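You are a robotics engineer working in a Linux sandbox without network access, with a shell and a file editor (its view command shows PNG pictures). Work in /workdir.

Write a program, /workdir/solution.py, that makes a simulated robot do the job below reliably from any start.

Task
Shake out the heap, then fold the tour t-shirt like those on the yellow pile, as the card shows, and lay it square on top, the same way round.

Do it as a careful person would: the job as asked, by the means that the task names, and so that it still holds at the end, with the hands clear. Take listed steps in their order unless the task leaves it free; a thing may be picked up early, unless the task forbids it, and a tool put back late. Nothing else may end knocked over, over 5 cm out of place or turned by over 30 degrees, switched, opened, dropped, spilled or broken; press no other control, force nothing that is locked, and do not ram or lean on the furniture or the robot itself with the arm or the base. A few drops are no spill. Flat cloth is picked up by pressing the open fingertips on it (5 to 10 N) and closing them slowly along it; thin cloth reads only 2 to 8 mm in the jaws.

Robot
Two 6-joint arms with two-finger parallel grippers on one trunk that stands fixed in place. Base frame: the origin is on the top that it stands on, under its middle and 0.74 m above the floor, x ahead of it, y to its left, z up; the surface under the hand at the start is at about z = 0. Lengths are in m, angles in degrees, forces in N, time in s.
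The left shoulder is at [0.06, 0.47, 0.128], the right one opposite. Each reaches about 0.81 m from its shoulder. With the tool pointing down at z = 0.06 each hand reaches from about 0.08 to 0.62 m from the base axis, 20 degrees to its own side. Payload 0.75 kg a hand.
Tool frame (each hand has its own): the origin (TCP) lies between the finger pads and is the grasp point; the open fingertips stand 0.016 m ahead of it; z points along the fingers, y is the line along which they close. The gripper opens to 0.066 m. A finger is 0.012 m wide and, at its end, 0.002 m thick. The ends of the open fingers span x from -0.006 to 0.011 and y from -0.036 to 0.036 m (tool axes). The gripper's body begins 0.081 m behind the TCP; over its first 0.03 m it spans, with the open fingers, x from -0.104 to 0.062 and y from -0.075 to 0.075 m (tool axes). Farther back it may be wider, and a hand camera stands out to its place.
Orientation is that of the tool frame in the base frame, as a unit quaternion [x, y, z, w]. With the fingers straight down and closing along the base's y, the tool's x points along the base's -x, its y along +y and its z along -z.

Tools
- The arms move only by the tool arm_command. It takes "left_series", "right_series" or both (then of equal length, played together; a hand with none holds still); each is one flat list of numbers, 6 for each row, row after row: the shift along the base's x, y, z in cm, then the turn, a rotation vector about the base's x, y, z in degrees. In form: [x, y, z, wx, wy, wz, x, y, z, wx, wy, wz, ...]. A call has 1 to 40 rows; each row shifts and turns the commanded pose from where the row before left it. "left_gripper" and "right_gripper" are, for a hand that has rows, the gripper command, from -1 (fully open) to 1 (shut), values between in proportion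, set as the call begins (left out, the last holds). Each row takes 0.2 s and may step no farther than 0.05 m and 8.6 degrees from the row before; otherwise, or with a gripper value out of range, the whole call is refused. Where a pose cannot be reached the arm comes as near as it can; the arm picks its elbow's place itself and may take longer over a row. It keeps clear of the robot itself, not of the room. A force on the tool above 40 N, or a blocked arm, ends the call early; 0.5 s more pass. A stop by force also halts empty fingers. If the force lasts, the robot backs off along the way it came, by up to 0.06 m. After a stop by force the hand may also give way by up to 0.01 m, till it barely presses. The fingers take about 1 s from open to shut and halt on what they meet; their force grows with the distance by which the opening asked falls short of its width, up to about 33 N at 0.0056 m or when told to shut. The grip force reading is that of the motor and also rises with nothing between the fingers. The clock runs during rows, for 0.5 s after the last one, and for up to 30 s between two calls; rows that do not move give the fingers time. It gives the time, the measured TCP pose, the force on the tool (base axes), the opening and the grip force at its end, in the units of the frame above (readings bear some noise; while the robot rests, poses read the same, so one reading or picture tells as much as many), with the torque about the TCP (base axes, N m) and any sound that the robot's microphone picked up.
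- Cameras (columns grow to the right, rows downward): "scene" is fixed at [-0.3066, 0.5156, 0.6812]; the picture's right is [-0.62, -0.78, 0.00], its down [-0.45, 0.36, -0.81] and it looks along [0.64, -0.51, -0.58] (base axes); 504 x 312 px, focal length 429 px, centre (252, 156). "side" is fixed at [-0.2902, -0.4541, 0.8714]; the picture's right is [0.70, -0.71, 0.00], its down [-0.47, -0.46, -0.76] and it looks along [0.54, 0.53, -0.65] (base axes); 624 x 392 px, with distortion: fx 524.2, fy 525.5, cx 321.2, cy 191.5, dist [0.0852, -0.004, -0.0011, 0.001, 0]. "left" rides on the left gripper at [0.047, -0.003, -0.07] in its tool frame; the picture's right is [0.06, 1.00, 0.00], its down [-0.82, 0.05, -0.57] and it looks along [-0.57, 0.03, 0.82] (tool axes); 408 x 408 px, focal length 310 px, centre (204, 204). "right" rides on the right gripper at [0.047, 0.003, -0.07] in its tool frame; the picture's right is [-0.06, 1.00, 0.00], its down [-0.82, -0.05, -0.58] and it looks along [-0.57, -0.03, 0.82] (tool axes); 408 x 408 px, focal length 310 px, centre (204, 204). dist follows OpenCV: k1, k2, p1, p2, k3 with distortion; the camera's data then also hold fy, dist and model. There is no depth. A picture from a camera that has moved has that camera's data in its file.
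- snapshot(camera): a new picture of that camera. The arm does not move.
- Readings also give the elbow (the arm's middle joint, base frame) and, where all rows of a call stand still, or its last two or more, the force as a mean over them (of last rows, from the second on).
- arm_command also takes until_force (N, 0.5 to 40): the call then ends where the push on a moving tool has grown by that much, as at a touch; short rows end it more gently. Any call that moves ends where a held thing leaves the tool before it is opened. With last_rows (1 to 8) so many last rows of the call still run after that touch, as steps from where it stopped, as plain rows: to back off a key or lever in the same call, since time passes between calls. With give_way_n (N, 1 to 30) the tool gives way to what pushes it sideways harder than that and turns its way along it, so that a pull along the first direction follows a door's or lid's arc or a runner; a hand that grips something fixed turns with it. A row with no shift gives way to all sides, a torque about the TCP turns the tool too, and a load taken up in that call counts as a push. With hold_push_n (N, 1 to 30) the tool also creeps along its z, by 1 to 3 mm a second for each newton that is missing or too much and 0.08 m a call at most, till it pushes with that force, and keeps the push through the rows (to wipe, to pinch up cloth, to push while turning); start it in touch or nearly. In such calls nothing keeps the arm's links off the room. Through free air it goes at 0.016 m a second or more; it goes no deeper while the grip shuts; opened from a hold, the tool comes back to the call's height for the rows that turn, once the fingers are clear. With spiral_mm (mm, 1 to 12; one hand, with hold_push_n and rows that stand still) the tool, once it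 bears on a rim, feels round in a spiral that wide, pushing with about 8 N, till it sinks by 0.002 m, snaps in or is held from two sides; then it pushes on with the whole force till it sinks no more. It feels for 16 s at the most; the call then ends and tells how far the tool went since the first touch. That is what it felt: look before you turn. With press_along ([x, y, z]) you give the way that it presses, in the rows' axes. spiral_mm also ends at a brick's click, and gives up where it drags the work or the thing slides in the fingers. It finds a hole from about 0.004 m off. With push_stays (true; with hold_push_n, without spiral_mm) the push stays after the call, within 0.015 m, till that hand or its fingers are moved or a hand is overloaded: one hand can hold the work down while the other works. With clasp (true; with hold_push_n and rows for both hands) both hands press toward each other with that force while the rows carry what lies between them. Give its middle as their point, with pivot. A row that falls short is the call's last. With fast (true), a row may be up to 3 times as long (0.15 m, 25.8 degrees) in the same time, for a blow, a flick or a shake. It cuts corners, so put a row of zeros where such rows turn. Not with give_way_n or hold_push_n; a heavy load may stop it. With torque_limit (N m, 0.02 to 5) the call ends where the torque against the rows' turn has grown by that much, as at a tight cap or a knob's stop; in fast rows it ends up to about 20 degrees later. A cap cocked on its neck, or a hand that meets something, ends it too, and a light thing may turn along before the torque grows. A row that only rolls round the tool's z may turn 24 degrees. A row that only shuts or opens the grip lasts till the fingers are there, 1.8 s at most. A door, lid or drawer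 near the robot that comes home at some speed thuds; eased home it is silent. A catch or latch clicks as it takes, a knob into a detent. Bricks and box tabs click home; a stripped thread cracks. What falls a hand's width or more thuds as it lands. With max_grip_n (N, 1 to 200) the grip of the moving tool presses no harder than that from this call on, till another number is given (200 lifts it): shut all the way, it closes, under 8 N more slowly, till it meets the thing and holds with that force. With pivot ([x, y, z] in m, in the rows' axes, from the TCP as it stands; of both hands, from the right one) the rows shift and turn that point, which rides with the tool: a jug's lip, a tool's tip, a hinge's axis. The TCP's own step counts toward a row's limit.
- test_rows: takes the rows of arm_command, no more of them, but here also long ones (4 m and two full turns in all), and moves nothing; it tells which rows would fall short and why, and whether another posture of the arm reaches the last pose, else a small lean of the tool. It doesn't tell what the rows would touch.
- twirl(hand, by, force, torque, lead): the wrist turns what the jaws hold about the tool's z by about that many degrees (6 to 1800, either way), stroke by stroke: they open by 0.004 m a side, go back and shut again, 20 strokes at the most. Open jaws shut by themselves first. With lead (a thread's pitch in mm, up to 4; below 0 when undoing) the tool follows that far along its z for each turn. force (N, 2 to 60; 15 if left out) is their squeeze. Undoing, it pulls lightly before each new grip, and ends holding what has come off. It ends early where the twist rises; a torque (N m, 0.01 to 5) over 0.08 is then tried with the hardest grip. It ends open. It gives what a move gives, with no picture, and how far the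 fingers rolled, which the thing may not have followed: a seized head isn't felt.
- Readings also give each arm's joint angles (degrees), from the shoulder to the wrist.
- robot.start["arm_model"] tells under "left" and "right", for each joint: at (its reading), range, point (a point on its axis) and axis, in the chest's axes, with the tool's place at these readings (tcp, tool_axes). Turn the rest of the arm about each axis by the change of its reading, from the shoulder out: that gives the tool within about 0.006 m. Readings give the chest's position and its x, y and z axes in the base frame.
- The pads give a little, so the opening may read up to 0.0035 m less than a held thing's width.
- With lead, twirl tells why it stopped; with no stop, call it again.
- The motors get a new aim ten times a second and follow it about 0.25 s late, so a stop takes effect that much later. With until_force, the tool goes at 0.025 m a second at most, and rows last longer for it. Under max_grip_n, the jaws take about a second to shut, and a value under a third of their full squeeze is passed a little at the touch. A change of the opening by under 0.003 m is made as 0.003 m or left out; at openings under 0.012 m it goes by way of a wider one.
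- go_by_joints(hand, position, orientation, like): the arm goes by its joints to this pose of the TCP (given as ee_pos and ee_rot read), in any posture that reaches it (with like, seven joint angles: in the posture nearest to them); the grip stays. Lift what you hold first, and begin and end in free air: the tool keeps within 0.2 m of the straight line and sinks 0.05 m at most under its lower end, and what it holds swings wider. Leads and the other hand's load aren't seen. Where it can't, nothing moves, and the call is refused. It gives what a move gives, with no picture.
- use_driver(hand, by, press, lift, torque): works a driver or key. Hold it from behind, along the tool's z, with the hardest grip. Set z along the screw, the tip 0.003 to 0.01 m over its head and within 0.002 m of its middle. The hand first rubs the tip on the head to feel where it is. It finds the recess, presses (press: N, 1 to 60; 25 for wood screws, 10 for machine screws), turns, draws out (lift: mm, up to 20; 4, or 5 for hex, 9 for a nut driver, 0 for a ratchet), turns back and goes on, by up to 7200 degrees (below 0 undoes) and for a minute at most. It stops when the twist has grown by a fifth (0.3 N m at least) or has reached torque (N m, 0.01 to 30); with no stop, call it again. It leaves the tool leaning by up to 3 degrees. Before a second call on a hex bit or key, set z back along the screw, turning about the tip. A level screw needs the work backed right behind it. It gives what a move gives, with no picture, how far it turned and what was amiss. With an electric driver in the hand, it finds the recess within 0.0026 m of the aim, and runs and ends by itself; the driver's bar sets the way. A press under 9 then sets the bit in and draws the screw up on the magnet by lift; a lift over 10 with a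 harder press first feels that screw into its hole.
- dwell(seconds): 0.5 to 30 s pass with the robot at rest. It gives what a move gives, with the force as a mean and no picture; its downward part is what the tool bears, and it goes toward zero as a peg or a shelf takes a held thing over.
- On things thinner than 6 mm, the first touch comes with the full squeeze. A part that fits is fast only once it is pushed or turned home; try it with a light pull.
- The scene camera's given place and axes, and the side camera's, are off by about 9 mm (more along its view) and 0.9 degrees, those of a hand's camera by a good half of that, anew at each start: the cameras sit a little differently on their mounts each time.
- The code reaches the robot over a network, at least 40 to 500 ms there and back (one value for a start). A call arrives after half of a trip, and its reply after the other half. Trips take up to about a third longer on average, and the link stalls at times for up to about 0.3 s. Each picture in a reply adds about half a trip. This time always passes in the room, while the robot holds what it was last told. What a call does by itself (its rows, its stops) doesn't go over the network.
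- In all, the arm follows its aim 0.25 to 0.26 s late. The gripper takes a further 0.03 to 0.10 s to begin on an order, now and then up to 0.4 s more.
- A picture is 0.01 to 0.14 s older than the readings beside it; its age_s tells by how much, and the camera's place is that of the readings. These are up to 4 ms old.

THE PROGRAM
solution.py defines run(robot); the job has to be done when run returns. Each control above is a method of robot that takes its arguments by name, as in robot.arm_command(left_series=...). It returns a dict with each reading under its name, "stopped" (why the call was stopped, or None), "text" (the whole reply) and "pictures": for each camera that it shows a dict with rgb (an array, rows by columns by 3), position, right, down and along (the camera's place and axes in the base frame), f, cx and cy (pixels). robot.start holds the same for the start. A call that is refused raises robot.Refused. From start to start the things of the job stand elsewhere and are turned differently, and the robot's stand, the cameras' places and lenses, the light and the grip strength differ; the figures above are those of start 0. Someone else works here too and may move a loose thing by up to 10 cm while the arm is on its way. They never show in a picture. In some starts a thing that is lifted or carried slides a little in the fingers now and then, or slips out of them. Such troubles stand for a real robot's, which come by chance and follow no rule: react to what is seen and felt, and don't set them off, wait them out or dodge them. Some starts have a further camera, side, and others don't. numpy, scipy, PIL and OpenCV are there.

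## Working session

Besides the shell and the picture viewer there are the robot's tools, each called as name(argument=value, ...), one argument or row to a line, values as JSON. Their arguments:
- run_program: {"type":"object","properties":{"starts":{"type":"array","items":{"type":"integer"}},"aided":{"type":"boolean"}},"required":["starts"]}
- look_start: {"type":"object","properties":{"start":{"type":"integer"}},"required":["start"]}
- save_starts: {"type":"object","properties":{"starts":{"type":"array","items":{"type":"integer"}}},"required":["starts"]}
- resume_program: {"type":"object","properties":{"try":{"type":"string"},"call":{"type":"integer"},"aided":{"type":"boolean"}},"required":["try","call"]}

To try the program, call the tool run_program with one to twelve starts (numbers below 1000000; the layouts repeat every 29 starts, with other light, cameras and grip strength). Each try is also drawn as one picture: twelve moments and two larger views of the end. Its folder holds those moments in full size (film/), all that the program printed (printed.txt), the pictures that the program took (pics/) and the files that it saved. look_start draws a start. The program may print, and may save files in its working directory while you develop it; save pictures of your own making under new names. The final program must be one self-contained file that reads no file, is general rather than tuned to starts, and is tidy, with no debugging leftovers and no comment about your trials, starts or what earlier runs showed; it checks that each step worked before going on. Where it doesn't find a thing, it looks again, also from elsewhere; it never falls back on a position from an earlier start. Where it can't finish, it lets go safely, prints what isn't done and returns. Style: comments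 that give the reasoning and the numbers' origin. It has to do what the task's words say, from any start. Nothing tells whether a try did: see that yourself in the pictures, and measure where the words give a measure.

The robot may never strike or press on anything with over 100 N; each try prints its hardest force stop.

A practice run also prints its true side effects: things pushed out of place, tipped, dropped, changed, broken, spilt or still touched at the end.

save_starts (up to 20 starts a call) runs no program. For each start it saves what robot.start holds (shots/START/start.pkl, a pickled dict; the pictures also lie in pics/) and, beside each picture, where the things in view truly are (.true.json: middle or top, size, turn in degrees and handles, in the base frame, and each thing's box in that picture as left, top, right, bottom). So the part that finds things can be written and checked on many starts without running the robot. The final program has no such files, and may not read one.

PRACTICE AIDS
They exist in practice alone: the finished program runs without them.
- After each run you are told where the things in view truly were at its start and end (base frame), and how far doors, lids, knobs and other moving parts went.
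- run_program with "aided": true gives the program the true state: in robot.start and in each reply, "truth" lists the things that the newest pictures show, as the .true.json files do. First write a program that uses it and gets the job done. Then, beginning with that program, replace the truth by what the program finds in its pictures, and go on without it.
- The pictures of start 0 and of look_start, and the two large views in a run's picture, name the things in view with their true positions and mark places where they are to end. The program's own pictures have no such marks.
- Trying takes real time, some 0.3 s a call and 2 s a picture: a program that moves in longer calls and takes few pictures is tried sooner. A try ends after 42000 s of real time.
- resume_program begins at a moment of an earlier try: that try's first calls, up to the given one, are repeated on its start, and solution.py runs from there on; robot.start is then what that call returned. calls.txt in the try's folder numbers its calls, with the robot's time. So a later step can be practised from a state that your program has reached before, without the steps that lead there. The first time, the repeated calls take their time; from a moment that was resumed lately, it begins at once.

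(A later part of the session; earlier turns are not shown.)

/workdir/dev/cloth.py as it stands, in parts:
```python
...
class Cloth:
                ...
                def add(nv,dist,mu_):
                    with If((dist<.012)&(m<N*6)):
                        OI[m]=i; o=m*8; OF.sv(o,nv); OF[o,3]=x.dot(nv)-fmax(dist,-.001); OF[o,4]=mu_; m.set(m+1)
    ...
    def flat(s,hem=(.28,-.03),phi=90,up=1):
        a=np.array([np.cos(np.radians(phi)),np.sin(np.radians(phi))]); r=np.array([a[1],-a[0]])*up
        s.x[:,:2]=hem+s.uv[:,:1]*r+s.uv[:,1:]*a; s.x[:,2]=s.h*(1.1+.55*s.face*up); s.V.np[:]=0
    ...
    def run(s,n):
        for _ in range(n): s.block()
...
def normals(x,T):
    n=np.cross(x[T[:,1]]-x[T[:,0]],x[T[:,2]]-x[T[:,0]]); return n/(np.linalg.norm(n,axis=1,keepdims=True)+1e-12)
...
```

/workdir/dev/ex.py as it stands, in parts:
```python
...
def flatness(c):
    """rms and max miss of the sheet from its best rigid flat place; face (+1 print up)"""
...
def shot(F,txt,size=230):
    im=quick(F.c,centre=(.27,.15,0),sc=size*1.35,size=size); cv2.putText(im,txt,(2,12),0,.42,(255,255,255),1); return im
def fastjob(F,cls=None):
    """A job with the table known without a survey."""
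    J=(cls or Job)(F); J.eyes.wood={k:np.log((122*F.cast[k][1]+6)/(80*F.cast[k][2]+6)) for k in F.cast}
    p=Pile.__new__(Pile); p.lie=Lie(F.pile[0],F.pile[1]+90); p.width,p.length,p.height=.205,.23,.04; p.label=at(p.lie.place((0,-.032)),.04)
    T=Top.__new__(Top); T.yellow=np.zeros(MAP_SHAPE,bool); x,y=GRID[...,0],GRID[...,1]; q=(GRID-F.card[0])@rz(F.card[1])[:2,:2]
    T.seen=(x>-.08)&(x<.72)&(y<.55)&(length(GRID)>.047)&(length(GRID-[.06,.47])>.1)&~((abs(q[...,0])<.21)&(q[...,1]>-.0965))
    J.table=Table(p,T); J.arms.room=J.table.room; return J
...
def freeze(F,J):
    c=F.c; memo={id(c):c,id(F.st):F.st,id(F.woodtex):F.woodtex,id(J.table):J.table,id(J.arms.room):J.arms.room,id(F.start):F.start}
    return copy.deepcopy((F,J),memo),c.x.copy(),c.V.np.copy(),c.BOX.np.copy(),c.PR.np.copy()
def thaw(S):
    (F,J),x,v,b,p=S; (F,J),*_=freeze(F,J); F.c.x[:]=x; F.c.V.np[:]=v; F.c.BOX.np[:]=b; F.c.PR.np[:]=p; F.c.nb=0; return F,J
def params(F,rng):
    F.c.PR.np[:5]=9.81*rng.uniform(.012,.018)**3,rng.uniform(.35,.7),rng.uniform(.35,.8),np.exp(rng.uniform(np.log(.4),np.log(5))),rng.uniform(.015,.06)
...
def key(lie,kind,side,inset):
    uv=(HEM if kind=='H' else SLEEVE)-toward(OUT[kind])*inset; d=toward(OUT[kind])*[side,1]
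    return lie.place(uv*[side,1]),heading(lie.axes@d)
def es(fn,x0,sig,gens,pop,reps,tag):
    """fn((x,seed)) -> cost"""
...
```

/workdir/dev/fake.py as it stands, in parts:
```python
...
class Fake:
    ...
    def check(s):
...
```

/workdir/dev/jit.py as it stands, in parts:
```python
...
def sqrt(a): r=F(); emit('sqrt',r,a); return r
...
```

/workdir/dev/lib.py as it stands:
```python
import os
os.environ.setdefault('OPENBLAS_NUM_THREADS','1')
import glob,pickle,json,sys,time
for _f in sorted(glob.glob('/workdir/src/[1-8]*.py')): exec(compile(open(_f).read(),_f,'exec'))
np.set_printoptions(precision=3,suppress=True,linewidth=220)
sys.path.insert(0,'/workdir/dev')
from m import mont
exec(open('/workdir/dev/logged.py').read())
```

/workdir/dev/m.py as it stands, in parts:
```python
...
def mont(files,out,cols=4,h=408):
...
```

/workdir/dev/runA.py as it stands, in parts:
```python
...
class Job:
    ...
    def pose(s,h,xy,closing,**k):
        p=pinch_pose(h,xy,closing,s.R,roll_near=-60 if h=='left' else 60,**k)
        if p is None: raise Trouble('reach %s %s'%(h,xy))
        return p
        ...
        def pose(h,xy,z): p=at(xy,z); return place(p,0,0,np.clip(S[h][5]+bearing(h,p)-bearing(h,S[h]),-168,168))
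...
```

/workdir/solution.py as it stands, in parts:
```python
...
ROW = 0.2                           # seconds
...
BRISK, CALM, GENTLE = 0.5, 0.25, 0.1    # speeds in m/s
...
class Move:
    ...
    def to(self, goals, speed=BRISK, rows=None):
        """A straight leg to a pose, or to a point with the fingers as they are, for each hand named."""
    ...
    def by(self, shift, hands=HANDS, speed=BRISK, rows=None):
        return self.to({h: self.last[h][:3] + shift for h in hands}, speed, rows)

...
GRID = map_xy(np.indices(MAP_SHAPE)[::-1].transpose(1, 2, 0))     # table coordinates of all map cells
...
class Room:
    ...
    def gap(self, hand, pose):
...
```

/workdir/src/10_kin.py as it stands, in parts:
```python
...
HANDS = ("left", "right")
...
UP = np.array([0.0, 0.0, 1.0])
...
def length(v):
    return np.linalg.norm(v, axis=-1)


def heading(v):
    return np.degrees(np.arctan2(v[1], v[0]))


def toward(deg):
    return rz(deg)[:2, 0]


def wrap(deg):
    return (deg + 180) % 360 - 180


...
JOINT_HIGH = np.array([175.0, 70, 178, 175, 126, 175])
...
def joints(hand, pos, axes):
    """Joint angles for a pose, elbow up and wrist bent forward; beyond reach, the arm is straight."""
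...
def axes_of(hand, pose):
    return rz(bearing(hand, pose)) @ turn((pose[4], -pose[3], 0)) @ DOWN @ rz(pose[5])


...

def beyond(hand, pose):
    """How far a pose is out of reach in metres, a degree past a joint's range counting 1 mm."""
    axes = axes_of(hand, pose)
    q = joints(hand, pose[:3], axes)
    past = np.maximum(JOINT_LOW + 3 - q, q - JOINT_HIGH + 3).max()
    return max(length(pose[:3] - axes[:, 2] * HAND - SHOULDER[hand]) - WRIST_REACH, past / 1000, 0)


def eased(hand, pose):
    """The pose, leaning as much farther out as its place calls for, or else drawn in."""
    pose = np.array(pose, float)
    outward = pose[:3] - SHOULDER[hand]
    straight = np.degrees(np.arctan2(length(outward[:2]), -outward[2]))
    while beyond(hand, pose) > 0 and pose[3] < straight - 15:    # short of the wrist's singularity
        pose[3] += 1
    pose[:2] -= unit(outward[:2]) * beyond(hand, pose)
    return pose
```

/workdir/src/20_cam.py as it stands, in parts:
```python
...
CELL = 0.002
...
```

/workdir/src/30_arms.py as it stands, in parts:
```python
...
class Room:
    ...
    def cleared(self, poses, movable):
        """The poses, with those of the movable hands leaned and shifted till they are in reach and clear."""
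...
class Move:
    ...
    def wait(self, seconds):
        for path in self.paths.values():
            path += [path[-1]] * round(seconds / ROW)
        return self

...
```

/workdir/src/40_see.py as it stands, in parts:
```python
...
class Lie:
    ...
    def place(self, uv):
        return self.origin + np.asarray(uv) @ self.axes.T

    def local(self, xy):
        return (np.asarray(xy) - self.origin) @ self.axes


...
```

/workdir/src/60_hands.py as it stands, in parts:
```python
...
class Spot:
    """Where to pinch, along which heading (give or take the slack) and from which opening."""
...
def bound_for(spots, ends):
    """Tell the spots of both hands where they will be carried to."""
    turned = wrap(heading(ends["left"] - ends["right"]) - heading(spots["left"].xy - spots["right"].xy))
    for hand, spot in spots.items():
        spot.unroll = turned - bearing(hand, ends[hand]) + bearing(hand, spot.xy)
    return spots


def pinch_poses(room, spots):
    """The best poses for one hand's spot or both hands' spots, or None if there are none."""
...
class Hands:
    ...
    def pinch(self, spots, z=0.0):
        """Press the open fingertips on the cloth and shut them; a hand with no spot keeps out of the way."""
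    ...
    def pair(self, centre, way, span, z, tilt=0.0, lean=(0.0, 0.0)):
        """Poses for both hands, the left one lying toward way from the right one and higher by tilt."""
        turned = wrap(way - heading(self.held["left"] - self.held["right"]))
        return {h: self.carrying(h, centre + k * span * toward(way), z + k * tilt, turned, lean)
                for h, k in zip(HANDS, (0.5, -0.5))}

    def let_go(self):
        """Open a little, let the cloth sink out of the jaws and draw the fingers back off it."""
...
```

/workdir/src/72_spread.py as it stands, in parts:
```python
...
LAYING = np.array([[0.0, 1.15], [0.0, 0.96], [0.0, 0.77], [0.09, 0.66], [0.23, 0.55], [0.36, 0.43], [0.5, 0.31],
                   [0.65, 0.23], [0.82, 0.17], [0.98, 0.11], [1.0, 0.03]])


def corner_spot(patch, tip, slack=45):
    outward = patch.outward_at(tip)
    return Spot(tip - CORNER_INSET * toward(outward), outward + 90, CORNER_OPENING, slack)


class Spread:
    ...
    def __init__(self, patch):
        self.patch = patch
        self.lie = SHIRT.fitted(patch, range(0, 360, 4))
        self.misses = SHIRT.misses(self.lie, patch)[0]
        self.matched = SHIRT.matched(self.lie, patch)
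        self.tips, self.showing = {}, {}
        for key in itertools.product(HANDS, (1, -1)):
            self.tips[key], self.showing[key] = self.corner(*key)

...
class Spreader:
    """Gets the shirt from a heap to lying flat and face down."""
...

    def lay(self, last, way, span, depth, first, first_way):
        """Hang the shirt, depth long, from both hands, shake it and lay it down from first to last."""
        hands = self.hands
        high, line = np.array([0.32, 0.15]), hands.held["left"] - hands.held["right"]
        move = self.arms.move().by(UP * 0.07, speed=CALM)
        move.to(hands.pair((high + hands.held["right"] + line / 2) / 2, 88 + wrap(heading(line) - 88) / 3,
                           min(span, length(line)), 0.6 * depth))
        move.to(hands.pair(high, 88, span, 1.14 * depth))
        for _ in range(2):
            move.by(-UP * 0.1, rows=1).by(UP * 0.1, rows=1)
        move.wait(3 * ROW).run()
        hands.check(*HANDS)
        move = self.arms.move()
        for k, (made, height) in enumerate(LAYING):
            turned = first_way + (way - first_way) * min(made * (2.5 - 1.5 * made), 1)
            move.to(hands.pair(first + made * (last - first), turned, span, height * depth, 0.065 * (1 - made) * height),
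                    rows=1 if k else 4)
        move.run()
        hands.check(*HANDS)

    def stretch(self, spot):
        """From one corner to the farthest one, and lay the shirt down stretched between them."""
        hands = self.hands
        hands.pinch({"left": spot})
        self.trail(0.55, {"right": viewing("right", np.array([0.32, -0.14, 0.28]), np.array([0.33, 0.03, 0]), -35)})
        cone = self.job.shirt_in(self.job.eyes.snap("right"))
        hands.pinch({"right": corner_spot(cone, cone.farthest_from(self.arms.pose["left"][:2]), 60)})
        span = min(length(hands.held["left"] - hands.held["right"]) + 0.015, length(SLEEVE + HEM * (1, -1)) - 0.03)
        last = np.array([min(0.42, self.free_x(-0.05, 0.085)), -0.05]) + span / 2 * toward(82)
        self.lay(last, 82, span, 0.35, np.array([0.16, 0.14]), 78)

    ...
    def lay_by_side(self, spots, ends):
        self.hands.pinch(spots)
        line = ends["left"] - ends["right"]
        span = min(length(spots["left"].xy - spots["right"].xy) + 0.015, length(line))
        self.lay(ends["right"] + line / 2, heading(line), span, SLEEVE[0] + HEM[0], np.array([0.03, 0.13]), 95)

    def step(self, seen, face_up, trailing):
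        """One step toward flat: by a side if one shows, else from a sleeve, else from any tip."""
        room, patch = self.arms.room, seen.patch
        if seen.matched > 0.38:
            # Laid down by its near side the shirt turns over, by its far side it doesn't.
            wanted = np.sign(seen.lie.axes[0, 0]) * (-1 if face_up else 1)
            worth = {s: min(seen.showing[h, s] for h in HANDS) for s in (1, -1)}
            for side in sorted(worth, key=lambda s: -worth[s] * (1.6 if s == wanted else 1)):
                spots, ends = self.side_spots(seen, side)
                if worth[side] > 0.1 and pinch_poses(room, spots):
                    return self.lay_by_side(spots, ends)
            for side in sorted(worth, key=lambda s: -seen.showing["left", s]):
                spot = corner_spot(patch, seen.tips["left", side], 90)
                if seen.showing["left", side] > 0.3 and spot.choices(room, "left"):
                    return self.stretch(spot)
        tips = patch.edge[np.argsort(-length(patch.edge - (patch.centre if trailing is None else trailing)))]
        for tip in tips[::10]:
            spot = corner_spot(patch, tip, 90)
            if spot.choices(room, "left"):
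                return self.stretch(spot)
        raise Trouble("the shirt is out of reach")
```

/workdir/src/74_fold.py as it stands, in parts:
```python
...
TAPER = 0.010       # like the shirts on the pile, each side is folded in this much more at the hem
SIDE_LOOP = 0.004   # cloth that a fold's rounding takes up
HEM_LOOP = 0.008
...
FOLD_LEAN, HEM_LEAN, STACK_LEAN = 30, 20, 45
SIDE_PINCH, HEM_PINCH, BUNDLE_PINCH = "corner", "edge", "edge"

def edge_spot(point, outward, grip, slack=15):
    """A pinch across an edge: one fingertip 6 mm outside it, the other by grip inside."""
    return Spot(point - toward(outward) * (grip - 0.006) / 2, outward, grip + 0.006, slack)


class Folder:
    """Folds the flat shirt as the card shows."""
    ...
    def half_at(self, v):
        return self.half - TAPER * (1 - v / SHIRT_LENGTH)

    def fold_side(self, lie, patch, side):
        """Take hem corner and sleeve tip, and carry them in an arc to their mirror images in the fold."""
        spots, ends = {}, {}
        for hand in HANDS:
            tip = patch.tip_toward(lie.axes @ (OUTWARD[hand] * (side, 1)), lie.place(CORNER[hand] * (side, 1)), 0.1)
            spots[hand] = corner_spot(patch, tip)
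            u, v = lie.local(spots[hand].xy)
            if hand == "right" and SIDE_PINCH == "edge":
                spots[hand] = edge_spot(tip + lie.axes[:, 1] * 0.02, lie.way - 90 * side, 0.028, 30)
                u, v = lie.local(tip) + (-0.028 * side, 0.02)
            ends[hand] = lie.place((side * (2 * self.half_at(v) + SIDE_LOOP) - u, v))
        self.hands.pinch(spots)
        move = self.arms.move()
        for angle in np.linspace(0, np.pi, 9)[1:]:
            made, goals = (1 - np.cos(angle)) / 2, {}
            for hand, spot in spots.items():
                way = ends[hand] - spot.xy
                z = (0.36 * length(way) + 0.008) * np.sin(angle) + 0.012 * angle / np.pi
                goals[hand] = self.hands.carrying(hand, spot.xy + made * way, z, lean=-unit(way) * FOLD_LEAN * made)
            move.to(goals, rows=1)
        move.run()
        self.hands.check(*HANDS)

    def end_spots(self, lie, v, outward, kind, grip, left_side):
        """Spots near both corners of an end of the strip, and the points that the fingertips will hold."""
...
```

View /workdir/view/a.jpg

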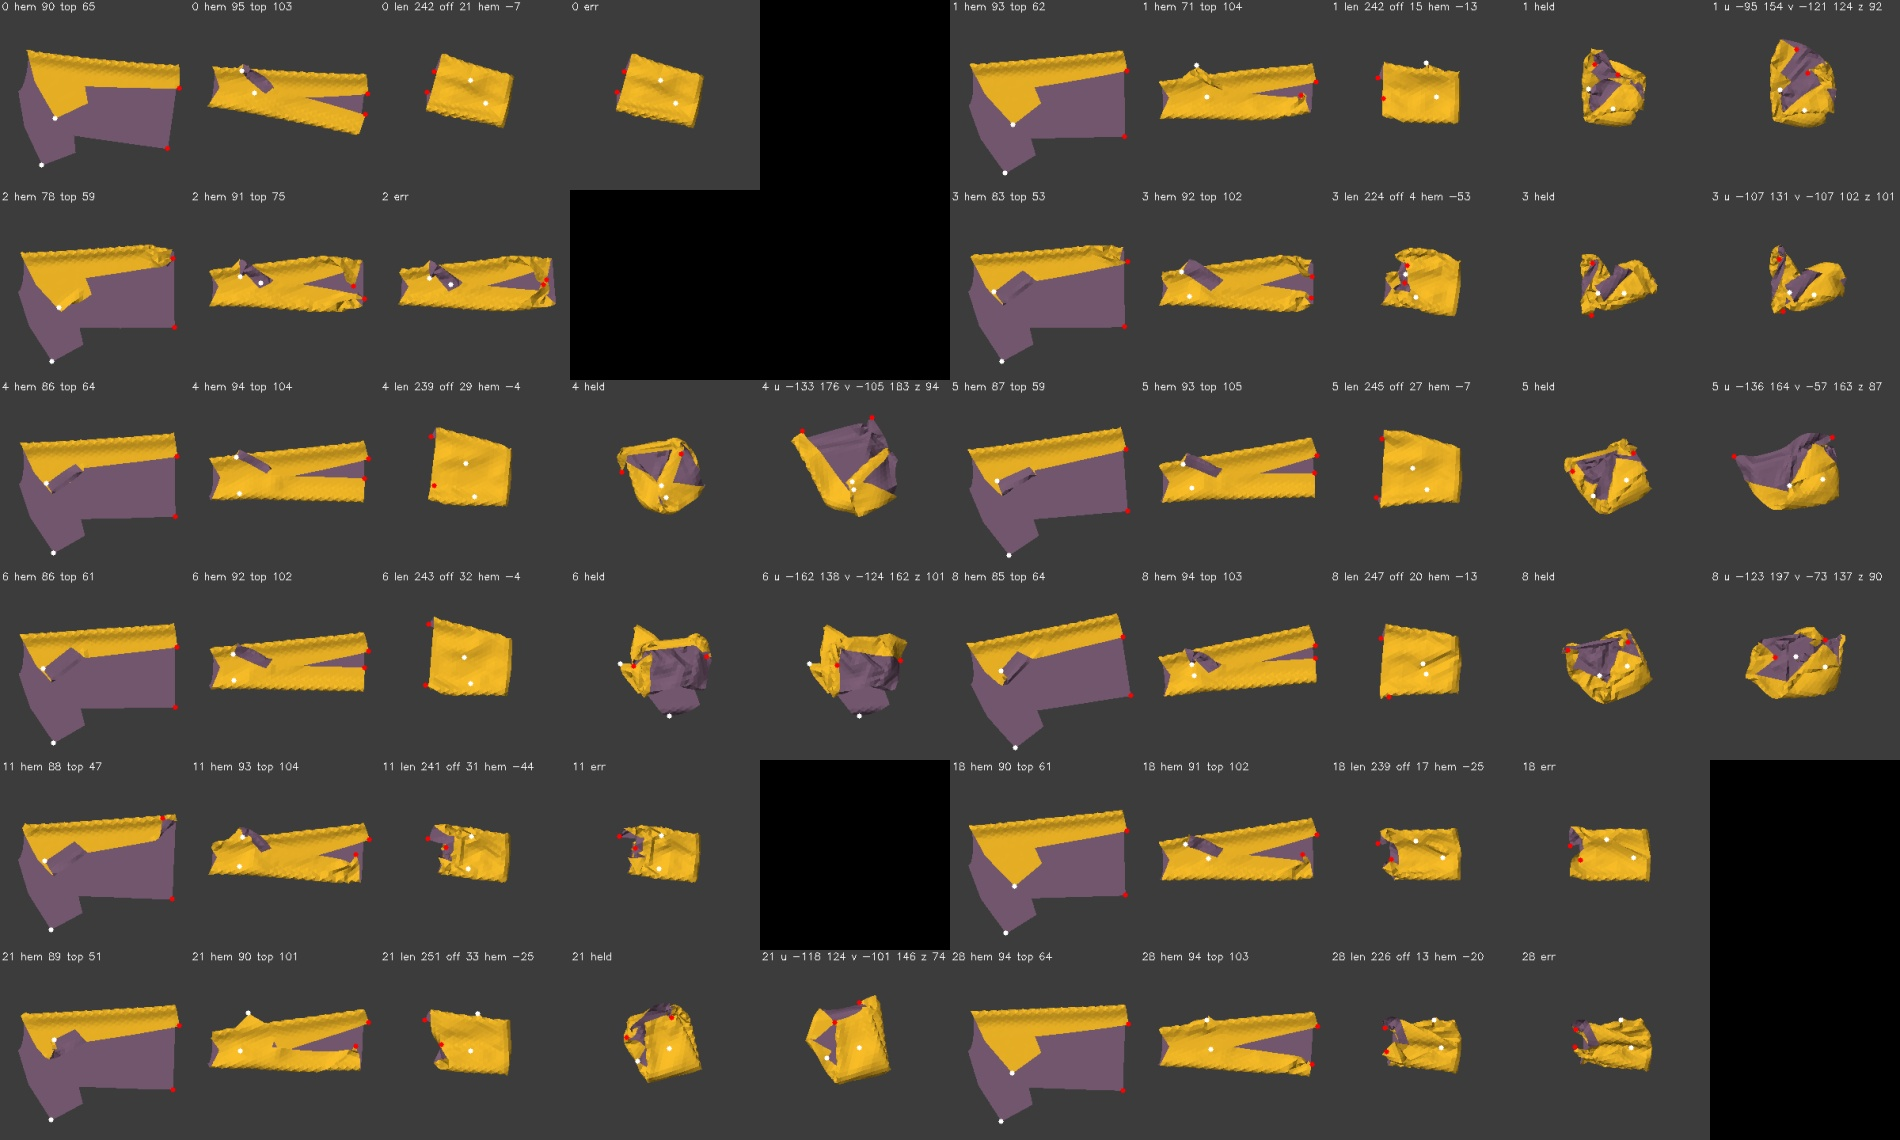

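```bash
cd /workdir; python3 - <<'E'
p='src/74_fold.py'; s=open(p).read()
a=s.index('            spots[hand] = corner_spot(patch, tip)'); b=s.index('        self.hands.pinch(spots)')
s=s[:a]+'''            edge = tip + lie.axes @ (SIDE_EDGE[hand] * (side, 1))
            outward = lie.axes @ (toward(SIDE_WAY[hand]) * (side, 1))
            spots[hand] = edge_spot(edge, heading(outward), SIDE_GRIP, 30)
            u, v = lie.local(edge - SIDE_GRIP * outward)
            ends[hand] = lie.place((side * (2 * self.half_at(v) + SIDE_LOOP) - u, v))
'''+s[b:]
s=s.replace('SIDE_LOOP = 0.004 ','SIDE_LOOP = 0.018 ').replace('''SIDE_PINCH, HEM_PINCH, BUNDLE_PINCH = "corner", "edge", "edge"''','''HEM_PINCH, BUNDLE_PINCH = "edge", "edge"
SIDE_GRIP = 0.03
SIDE_EDGE = {"right": np.array([0, 0.02]), "left": np.array([-0.007, -0.013])}
SIDE_WAY = {"right": 0, "left": -10}''')
open(p,'w').write(s)
E
cd dev; time python3 f1.py "[0,1,2,3]+[(n,dict(HEM_PINCH='corner',BUNDLE_PINCH='corner')) for n in (4,5,6,8)]+[(n,dict(HEM_PINCH='corner',BUNDLE_PINCH='side')) for n in (11,18,21,28)]"
```

```text
1 ['  File "/workdir/src/60_hands.py", line 75, in check', '    raise Trouble("the cloth is not held" if not self.arms.reply["stopped"] else self.arms.reply["stopped"])', 'lib.Trouble: the cloth is not held', '']
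1 t 50 wall 12 {} ['R(13,2)', 'L(10,3)', 'R(-10,2)', 'R(11,4)(12,44)(6,44)']
0 t 56 wall 14 {} ['L(9,3)', 'R(-10,2)', 'L(-9,44)(-11,4)', 'R(10,5)(12,44)(6,44)']
3 ['  File "/workdir/src/60_hands.py", line 75, in check', '    raise Trouble("the cloth is not held" if not self.arms.reply["stopped"] else self.arms.reply["stopped"])', 'lib.Trouble: the cloth is not held', '']
3 t 51 wall 12 {} ['R(13,1)', 'L(11,2)', 'R(-12,2)', 'R(9,3)(13,43)(5,42)']
2 t 55 wall 15 {} ['L(9,3)', 'R(-12,2)', 'L(-13,7)', 'R(10,42)(10,4)']
5 t 54 wall 14 {'left jump': (281.487, 8.2), 'overstretch': (0.026, 48.3)} ['L(9,1)', 'R(-10,1)', 'L(-10,2)', 'R(10,45)(9,4)']
4 t 61 wall 17 {'overstretch': (0.186, 54.2), 'right jump': (295.709, 52.9), 'right short': (0.123, 50.1), 'right limit': (36.821, 50.1), 'right own base': (0.088, 54.3)} ['L(9,1)', 'R(-10,1)', 'L(-10,2)', 'R(10,45)(10,4)']
6 t 55 wall 14 {'overstretch': (0.011, 32.7)} ['L(9,1)', 'R(-11,1)', 'L(-12,5)', 'R(10,43)(11,6)']
8 t 54 wall 14 {'overstretch': (0.01, 32.1)} ['L(9,1)', 'R(-10,1)', 'L(-12,4)', 'R(10,3)']
11 t 54 wall 15 {'overstretch': (0.011, 32.8)} ['L(9,1)', 'R(-11,1)', 'L(-11,4)', 'R(11,3)(5,46)']
18 t 54 wall 14 {'overstretch': (0.01, 33.0)} ['L(9,1)', 'R(-10,1)', 'L(-10,5)', 'R(9,5)(5,44)(13,44)']
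21 t 54 wall 13 {'overstretch': (0.01, 33.0)} ['L(9,1)', 'R(-11,1)', 'L(-12,4)', 'R(6,3)']
28 t 54 wall 14 {'overstretch': (0.011, 44.2)} ['L(10,1)', 'R(-11,1)', 'L(-11,3)', 'R(8,3)']
real	1m29.374s
user	2m53.729s
sys	0m0.776s
```

View /workdir/view/a.jpg

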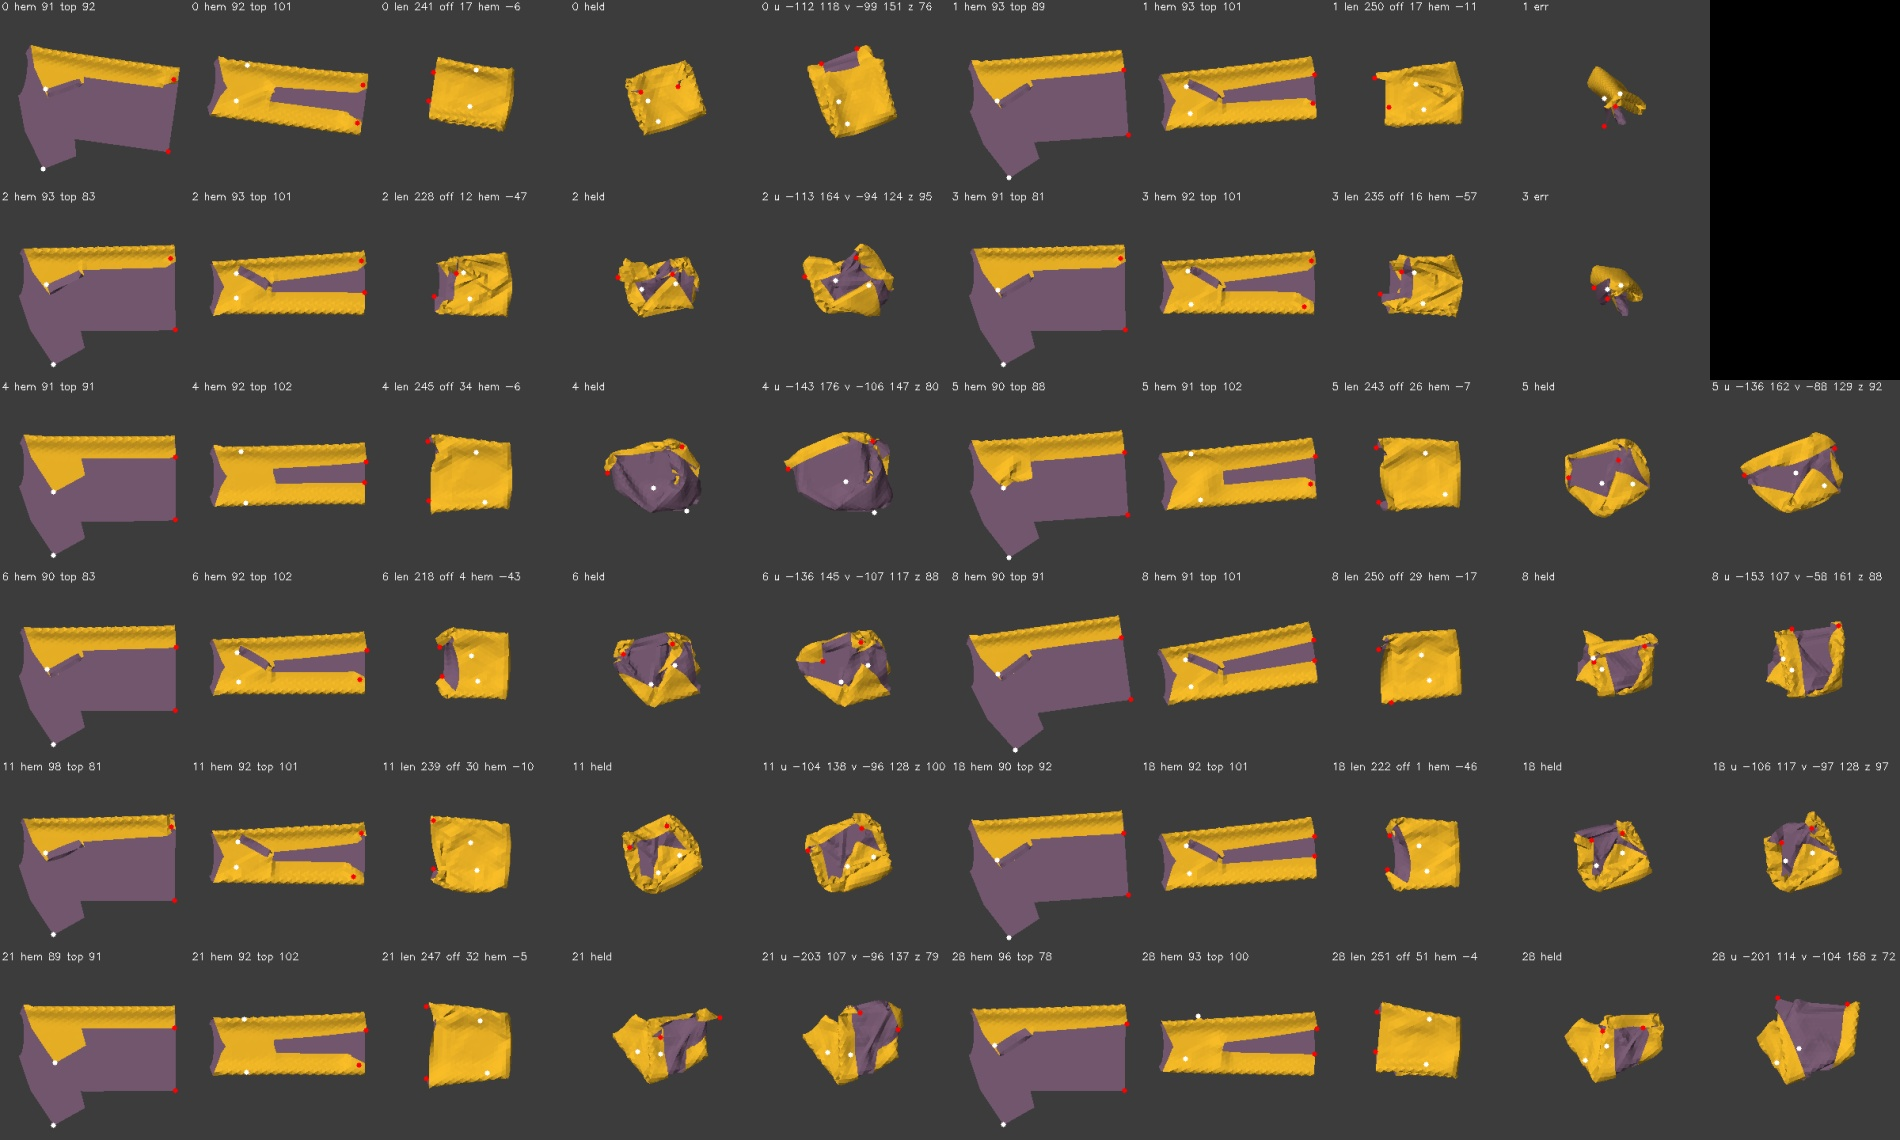

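```bash
cd /workdir/dev; cat > k1.py <<'E'
"""kinematics of the lay on the pile for all layouts, no cloth"""
from ex import *
C=Cloth()
for n in range(29):
    if n==22: continue
    F=Fake(n,flat=((.27,-.05),90,1),cloth=C); J=fastjob(F); p=J.table.pile; L=J.table.layout; D=Folder(J); A=J.arms; H=J.hands
    top=.472-(L.place((0,.472))[1]-COLLAR_Y)/L.axes[1,1]; lie=Lie(L.place((0,top)),L.way)
    spots,held=D.end_spots(lie,-.008,1,'edge',.05,1); P=pinch_poses(A.room,bound_for(spots,{h:p.lie.place((-held[h][0],.06)) for h in HANDS}))
    s='%2d pile %s %3.0f '%(n,p.lie.origin,p.lie.way)
    if P is None: print(s,'no pinch',L.origin,L.way); continue
    H.pinched=P; H.held={h:P[h][:2] for h in HANDS}; o=[]
    for v,z in((-.135,.2),(.06,.06)):
        g=H.pair(p.lie.place((0,v)),p.lie.way+90,.157,z,lean=-45*p.lie.axes[:,1]); c=A.room.cleared(g,HANDS)
        o+=['%s d%.0f %s'%(h[0],1e3*length(c[h][:3]-g[h][:3]),c[h][3:].round().astype(int)) for h in HANDS]+['gap %.0f'%(1e3*A.room.gap(c))]
    print(s,*[P[h][3:].round().astype(int) for h in HANDS],'|',*o)
E
python3 k1.py
```

```text
 0 pile [ 0.061 -0.228]  16  [ -5  -4 139] [ 14 -19  54] | l d0 [ 45 -45 -28] r d0 [18 41 -6] gap 11 l d1 [ 17 -48 -12] r d1 [-22  34 -69] gap 12
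 1 pile [ 0.168 -0.239] -28  [  0   0 -52] [  8 -23  72] | l d0 [  17  -39 -149] r d0 [29 34 40] gap 71 l d0 [  40  -32 -135] r d0 [-12  43 -15] gap 24
 2 pile [ 0.12  -0.251]  -5  [  0   0 133] [ 15 -26  60] | l d0 [ 34 -45  -1] r d0 [25 38 19] gap 28 l d0 [ 31 -43  17] r d0 [-26  37 -49] gap 26
 3 pile [ 0.153 -0.239]  -7  [  0   0 -49] [  9 -16  62] | l d0 [  28  -45 -165] r d0 [18 41  9] gap 57 l d0 [  30  -42 -158] r d0 [-27  36 -52] gap 26
 4 pile [ 0.156 -0.243]   9  [  0   0 132] [ 15 -26  61] | l d0 [ 40 -44 -13] r d0 [  2  45 -12] gap 22 l d0 [ 25 -45   4] r d0 [-37  25 -70] gap 15
 5 pile [ 0.115 -0.21 ]  15  [  0   0 131] [ 11 -28  68] | l d1 [ 43 -39 -24] r d1 [ 9 44  5] gap 13 l d2 [ 25 -41  -6] r d2 [-29  38 -49] gap 12
 6 pile [ 0.164 -0.195]   7  [  0   0 135] [ 16 -25  58] | l d1 [ 31 -45 -10] r d1 [  4  43 -15] gap 12 l d1 [ 18 -46   8] r d1 [-30  33 -62] gap 12
 7 pile [ 0.119 -0.227]  -7  [  0   0 136] [ 13 -27  64] | l d0 [ 25 -45   1] r d0 [24 38 18] gap 12 l d0 [ 24 -43  19] r d0 [-21  40 -42] gap 25
 8 pile [ 0.16 -0.22]  11  [  0   0 123] [ 11 -28  69] | l d0 [ 38 -42 -15] r d0 [-1 45 -4] gap 12 l d1 [ 24 -44   2] r d1 [-36  29 -54] gap 12
 9 pile [ 0.138 -0.21 ]  14  [  0   0 135] [ 16 -25  57] | l d0 [ 39 -42 -20] r d0 [  2  44 -16] gap 12 l d1 [ 20 -48  -2] r d1 [-28  30 -66] gap 11
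10 pile [ 0.182 -0.192] -16  [  0   0 -45] [ 13 -20  57] | l d0 [   9  -43 -162] r d0 [18 41  8] gap 37 l d0 [  22  -37 -145] r d0 [-19  41 -39] gap 25
11 pile [ 0.177 -0.208]  14  [  0   0 135] [ 16 -25  58] | l d0 [ 37 -43 -16] r d0 [-10  43 -30] gap 12 l d1 [ 21 -47   1] r d1 [-34  27 -73] gap 13
12 pile [ 0.182 -0.245]  28  [ -4  -5 127] [  7 -23  73] | l d0 [ 57 -39 -31] r d0 [-35  28 -51] gap 17 l d2 [ 35 -40 -15] r d2 [-41  18 -77] gap 12
13 pile [ 0.185 -0.198] -10  [  0   0 -52] [ 11 -22  64] | l d0 [  14  -44 -165] r d0 [12 43 16] gap 38 l d0 [  22  -40 -152] r d0 [-24  38 -33] gap 26
14 pile [ 0.193 -0.25 ]  26  [  0   0 134] [ 16 -26  58] | l d0 [ 57 -40 -27] r d0 [-36  27 -67] gap 32 l d1 [ 31 -45 -12] r d1 [-40  13 -92] gap 13
15 pile [ 0.117 -0.196]  16  [  0   0 132] [ 11 -28  68] | l d1 [ 42 -38 -25] r d1 [ 8 44  2] gap 12 l d2 [ 22 -40  -7] r d3 [-25  41 -48] gap 12
16 pile [ 0.104 -0.204]   4  [  0   0 134] [ 16 -25  58] | l d1 [ 32 -44 -12] r d1 [20 39  7] gap 12 l d1 [ 18 -46   6] r d1 [-20  39 -48] gap 13
17 pile [ 0.148 -0.211]  13  [  0   0 134] [ 16 -25  58] | l d0 [ 37 -43 -18] r d0 [  0  44 -18] gap 12 l d1 [ 21 -47   0] r d1 [-30  30 -67] gap 13
18 pile [ 0.14  -0.222]  13  [  0   0 129] [ 10 -28  71] | l d0 [ 41 -41 -19] r d0 [ 3 45  0] gap 12 l d1 [ 25 -43  -2] r d1 [-34  31 -53] gap 12
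19 pile [ 0.168 -0.209]   6  [  0   0 135] [ 16 -25  58] | l d0 [ 31 -45  -9] r d0 [  2  44 -14] gap 12 l d0 [ 19 -45  10] r d0 [-33  30 -63] gap 12
20 pile [ 0.13  -0.251]   0  [  0   0 129] [ 13 -27  63] | l d0 [ 37 -45  -5] r d0 [19 41 10] gap 26 l d0 [ 29 -44  12] r d0 [-31  33 -57] gap 23
21 pile [ 0.128 -0.231]  10  [  0   0 134] [ 16 -26  58] | l d0 [ 39 -43 -16] r d0 [ 8 44 -4] gap 13 l d1 [ 24 -46   1] r d1 [-32  31 -64] gap 12
23 pile [ 0.106 -0.189]   7  [  0   0 135] [ 16 -25  57] | l d1 [ 32 -45 -16] r d1 [17 38  1] gap 13 l d1 [ 15 -50   3] r d1 [-17  37 -50] gap 12
24 pile [ 0.155 -0.215]  16  [ -4  -4 134] [ 12 -21  59] | l d0 [ 40 -42 -21] r d0 [ -7  44 -25] gap 12 l d1 [ 22 -48  -3] r d1 [-31  27 -72] gap 12
25 pile [ 0.186 -0.244]  24  [  0   0 133] [ 15 -26  59] | l d0 [ 53 -40 -26] r d0 [-31  33 -58] gap 27 l d1 [ 30 -46 -10] r d1 [-39  16 -88] gap 13
26 pile [ 0.177 -0.241]   9  [  0   0 133] [ 16 -26  59] | l d0 [ 40 -44 -11] r d0 [ -6  45 -22] gap 24 l d0 [ 27 -45   6] r d0 [-38  23 -73] gap 22
27 pile [ 0.152 -0.238]  17  [  0   0 133] [ 15 -26  60] | l d0 [ 46 -42 -22] r d0 [ -8  44 -25] gap 19 l d1 [ 26 -46  -5] r d1 [-35  24 -76] gap 13
28 pile [ 0.158 -0.17 ]   1  [  0   0 133] [ 16 -26  59] | l d1 [ 22 -48  -4] r d1 [13 40 -6] gap 11 l d1 [ 12 -45  15] r d1 [-23  38 -51] gap 13
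```

```bash
cd /workdir; python3 - <<'E'
p='src/10_kin.py'; s=open(p).read()
s=s.replace('''        pose[3] += 1
    pose[:2] -=''','''        pose[3] += 1
    rolled = pose[5] + wrap(joints(hand, pose[:3], axes_of(hand, pose))[5] - pose[5])
    pose[5] += np.clip(rolled, -170, 170) - rolled
    pose[:2] -=''').replace('''    while beyond(hand, pose) > 0 and pose[3]''','''    while beyond(hand, pose, 5) > 0 and pose[3]''').replace('''def beyond(hand, pose):''','''def beyond(hand, pose, count=6):''').replace('''q - JOINT_HIGH + 3).max()''','''q - JOINT_HIGH + 3)[:count].max()''').replace('''    """How far a pose is out of reach in metres, a degree past a joint's range counting 1 mm."""''','''    """How far a pose is out of reach in metres; a degree past the range of the first joints counts 1 mm."""''').replace('''    """The pose, leaning as much farther out as its place calls for, or else drawn in."""''','''    """The pose, leaning as much farther out as its place calls for, rolled within range, or else drawn in."""''')
open(p,'w').write(s)
p='src/72_spread.py'; s=open(p).read()
a=s.index('    def lay(self'); b=s.index('    def stretch(')
s=s[:a]+'''    def hang(self, span, depth):
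        """Hang the shirt, depth long, from both hands and shake it."""
        hands = self.hands
        high, line = np.array([0.32, 0.15]), hands.held["left"] - hands.held["right"]
        move = self.arms.move().by(UP * 0.07, speed=CALM)
        move.to(hands.pair((high + hands.held["right"] + line / 2) / 2, 88 + wrap(heading(line) - 88) / 3,
                           min(span, length(line)), 0.6 * depth))
        move.to(hands.pair(high, 88, span, 1.14 * depth))
        for _ in range(2):
            move.by(-UP * 0.1, rows=1).by(UP * 0.1, rows=1)
        move.wait(3 * ROW).run()
        hands.check(*HANDS)

    def lay(self, span, depth, first, last):
        """Lay the hanging shirt down; first and last are the middle between the hands and their line's heading."""
        move = self.arms.move()
        for k, (made, height) in enumerate(LAYING):
            x, y, way = np.add(first, np.subtract(last, first) * (made, made, min(made * (2.5 - 1.5 * made), 1)))
            move.to(self.hands.pair(np.array([x, y]), way, span, height * depth, LAY_TILT * (1 - made) * height,
                                    np.array([-LAY_LEAN * made, 0])), rows=1 if k else LAY_BACK)
        move.run()
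        self.hands.check(*HANDS)

'''+s[b:]
s=s.replace('''        self.lay(last, 82, span, 0.35, np.array([0.16, 0.14]), 78)''','''        self.hang(span, 0.35)
        self.lay(span, 0.35, (0.16, 0.14, 78), (*last, 82))''')
s=s.replace('''        self.lay(ends["right"] + line / 2, heading(line), span, SLEEVE[0] + HEM[0], np.array([0.03, 0.13]), 95)''','''        self.hang(span, SLEEVE[0] + HEM[0])
        self.lay(span, SLEEVE[0] + HEM[0], LAY_FIRST, (*(ends["right"] + line / 2), heading(line)))''')
s=s.replace('''[1.0, 0.03]])
''','''[1.0, 0.03]])
LAY_FIRST, LAY_TILT, LAY_LEAN, LAY_BACK = (0.05, 0.13, 100), 0.05, 0, 4
''')
s=s.replace('''        self.tips, self.showing = {}, {}
''','''        self.face_up = (~patch.top.yellow & patch.mask & (length(GRID - self.lie.place(PRINT)) < 0.07)).sum() * CELL**2 > 0.002
        self.tips, self.showing = {}, {}
''').replace('def step(self, seen, face_up, trailing)','def step(self, seen, trailing)').replace('if face_up else','if seen.face_up else')
open(p,'w').write(s)
E
cat > dev/o2.py <<'E'
from ex import *
import lib
S={}; C=None; LAY=[0,1,2,3,8,11,21,28,4,5,6,18]; N=36
def hang(k):
    global C
    if k not in S:
        rng=np.random.default_rng(k); C=C or Cloth(); C.NC.np[1]=0; F=Fake(LAY[k%12],flat=((.27,-.05),90,1),cloth=C); F.check=lambda:0; F.aided=False; J=fastjob(F); L=J.table.layout; C.flat(L.origin,L.way,1); C.run(20); params(F,rng); H=J.hands; frm=(-1)**(k//2)
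        K={'right':'H','left':'S'}; g={h:key(L,K[h],frm,.018) for h in HANDS}; e={h:key(L,K[h],1,.018)[0] for h in HANDS}
        H.pinch({h:Spot(g[h][0]+rng.normal(size=2)*.004,g[h][1]+90+rng.normal()*12,.045,45) for h in HANDS}); l=e['left']-e['right']; J.span=length(l); J.last=(*(e['right']+l/2),heading(l))
        Spreader(J).hang(J.span,.439); S[k]=freeze(F,J)
    return thaw(S[k])
def setp(x):
    x1,y1,th1,z1,k2,z2,T2,k3,z3,T3,T4,tilt,extra,zend,lean,back=x
    W=np.array([[0,z1],[k2,z2],[k3,z3],[1,np.clip(zend,.012,.1)]]); W[:,1]=np.clip(W[:,1],.012,.56)/.439; T=np.r_[0,np.cumsum(np.maximum([T2,T3,T4],.2))]
    lib.LAYING=np.array([[np.interp(t,T,c) for c in W.T] for t in np.arange(0,T[-1]+.19,.2)]+[[1,.028]]); lib.LAY_FIRST=(x1,y1,th1); lib.LAY_TILT=tilt; lib.LAY_LEAN=np.clip(lean,0,40); lib.LAY_BACK=max(int(round(back)),2)
    r=np.array([x1,y1])-.185*toward(th1); return np.clip(extra,-.03,.006),max(.11-length(r),0)*3+max(.06-r[0],0)*3
def cost(F,J):
    c=F.c; fr,mx,up,L=flatness(c); x=c.x.astype(float); u=c.uv*[up,1]; d=length(L.place(u)-x[:,:2]); held=np.minimum(length(u-HEM),length(u-SLEEVE))<.05
    w=np.where(held,0,np.where(abs(u[:,0])>.19,.4,np.where(u[:,1]>.4,2,1))); n=normals(x,c.T)[:,2]*up; under=((n<0)&(x[c.T,2].mean(1)<.006)&~held[c.T[:,0]]).mean()
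    return np.sqrt(np.average(np.minimum(d,.06),weights=w)/.06)+.25*np.minimum(length(J.table.layout.place(u)-x[:,:2]),.1).mean()/.1+np.sqrt(under)
def fn(a):
    F,J=hang(a[1]%N); ex,pen=setp(a[0]); Spreader(J).lay(J.span+ex,.439,lib.LAY_FIRST,J.last); fn.FJ=F,J; return cost(F,J)+pen
X0=[.05,.13,102,.505,-.03,.33,.42,.54,.12,.84,.56,.05,-.004,.048,10,4]
SIG=[.02,.025,6,.03,.08,.04,.12,.1,.04,.15,.15,.03,.006,.015,10,.6]
if __name__=='__main__':
  if sys.argv[1]=='es': es(fn,eval(sys.argv[2]),SIG,int(sys.argv[3]),18,4,'')
  else:
    XS=eval(sys.argv[1])
    def one(k):
        o=[]
        for x in XS:
            c=fn((x,k)); F,J=fn.FJ; J.hands.let_go(); o+=[shot(F,'%d %.2f'%(k,c))]
        return o
    with mp.Pool(2) as p: r=p.map(one,range(12))
    mont([r[k][i] for i in range(len(XS)) for k in range(12)],'/workdir/view/a.jpg',12,150)
E
cd dev; time python3 o2.py "[X0,[.05,.13,102,.505,-.03,.33,.42,.54,.12,.84,.56,0,-.004,.048,25,4],[.04,.13,104,.53,.0,.40,.6,.5,.2,1.2,1.2,.03,-.004,.04,0,5],[.06,.13,102,.52,.15,.42,.2,.8,.15,.4,.4,.03,-.004,.05,0,3],[.01,.13,95,.505,-.03,.33,.42,.54,.12,.84,.56,.056,-.004,.048,0,4]]"
```

```text
real	0m51.088s
user	1m40.023s
sys	0m0.556s
```

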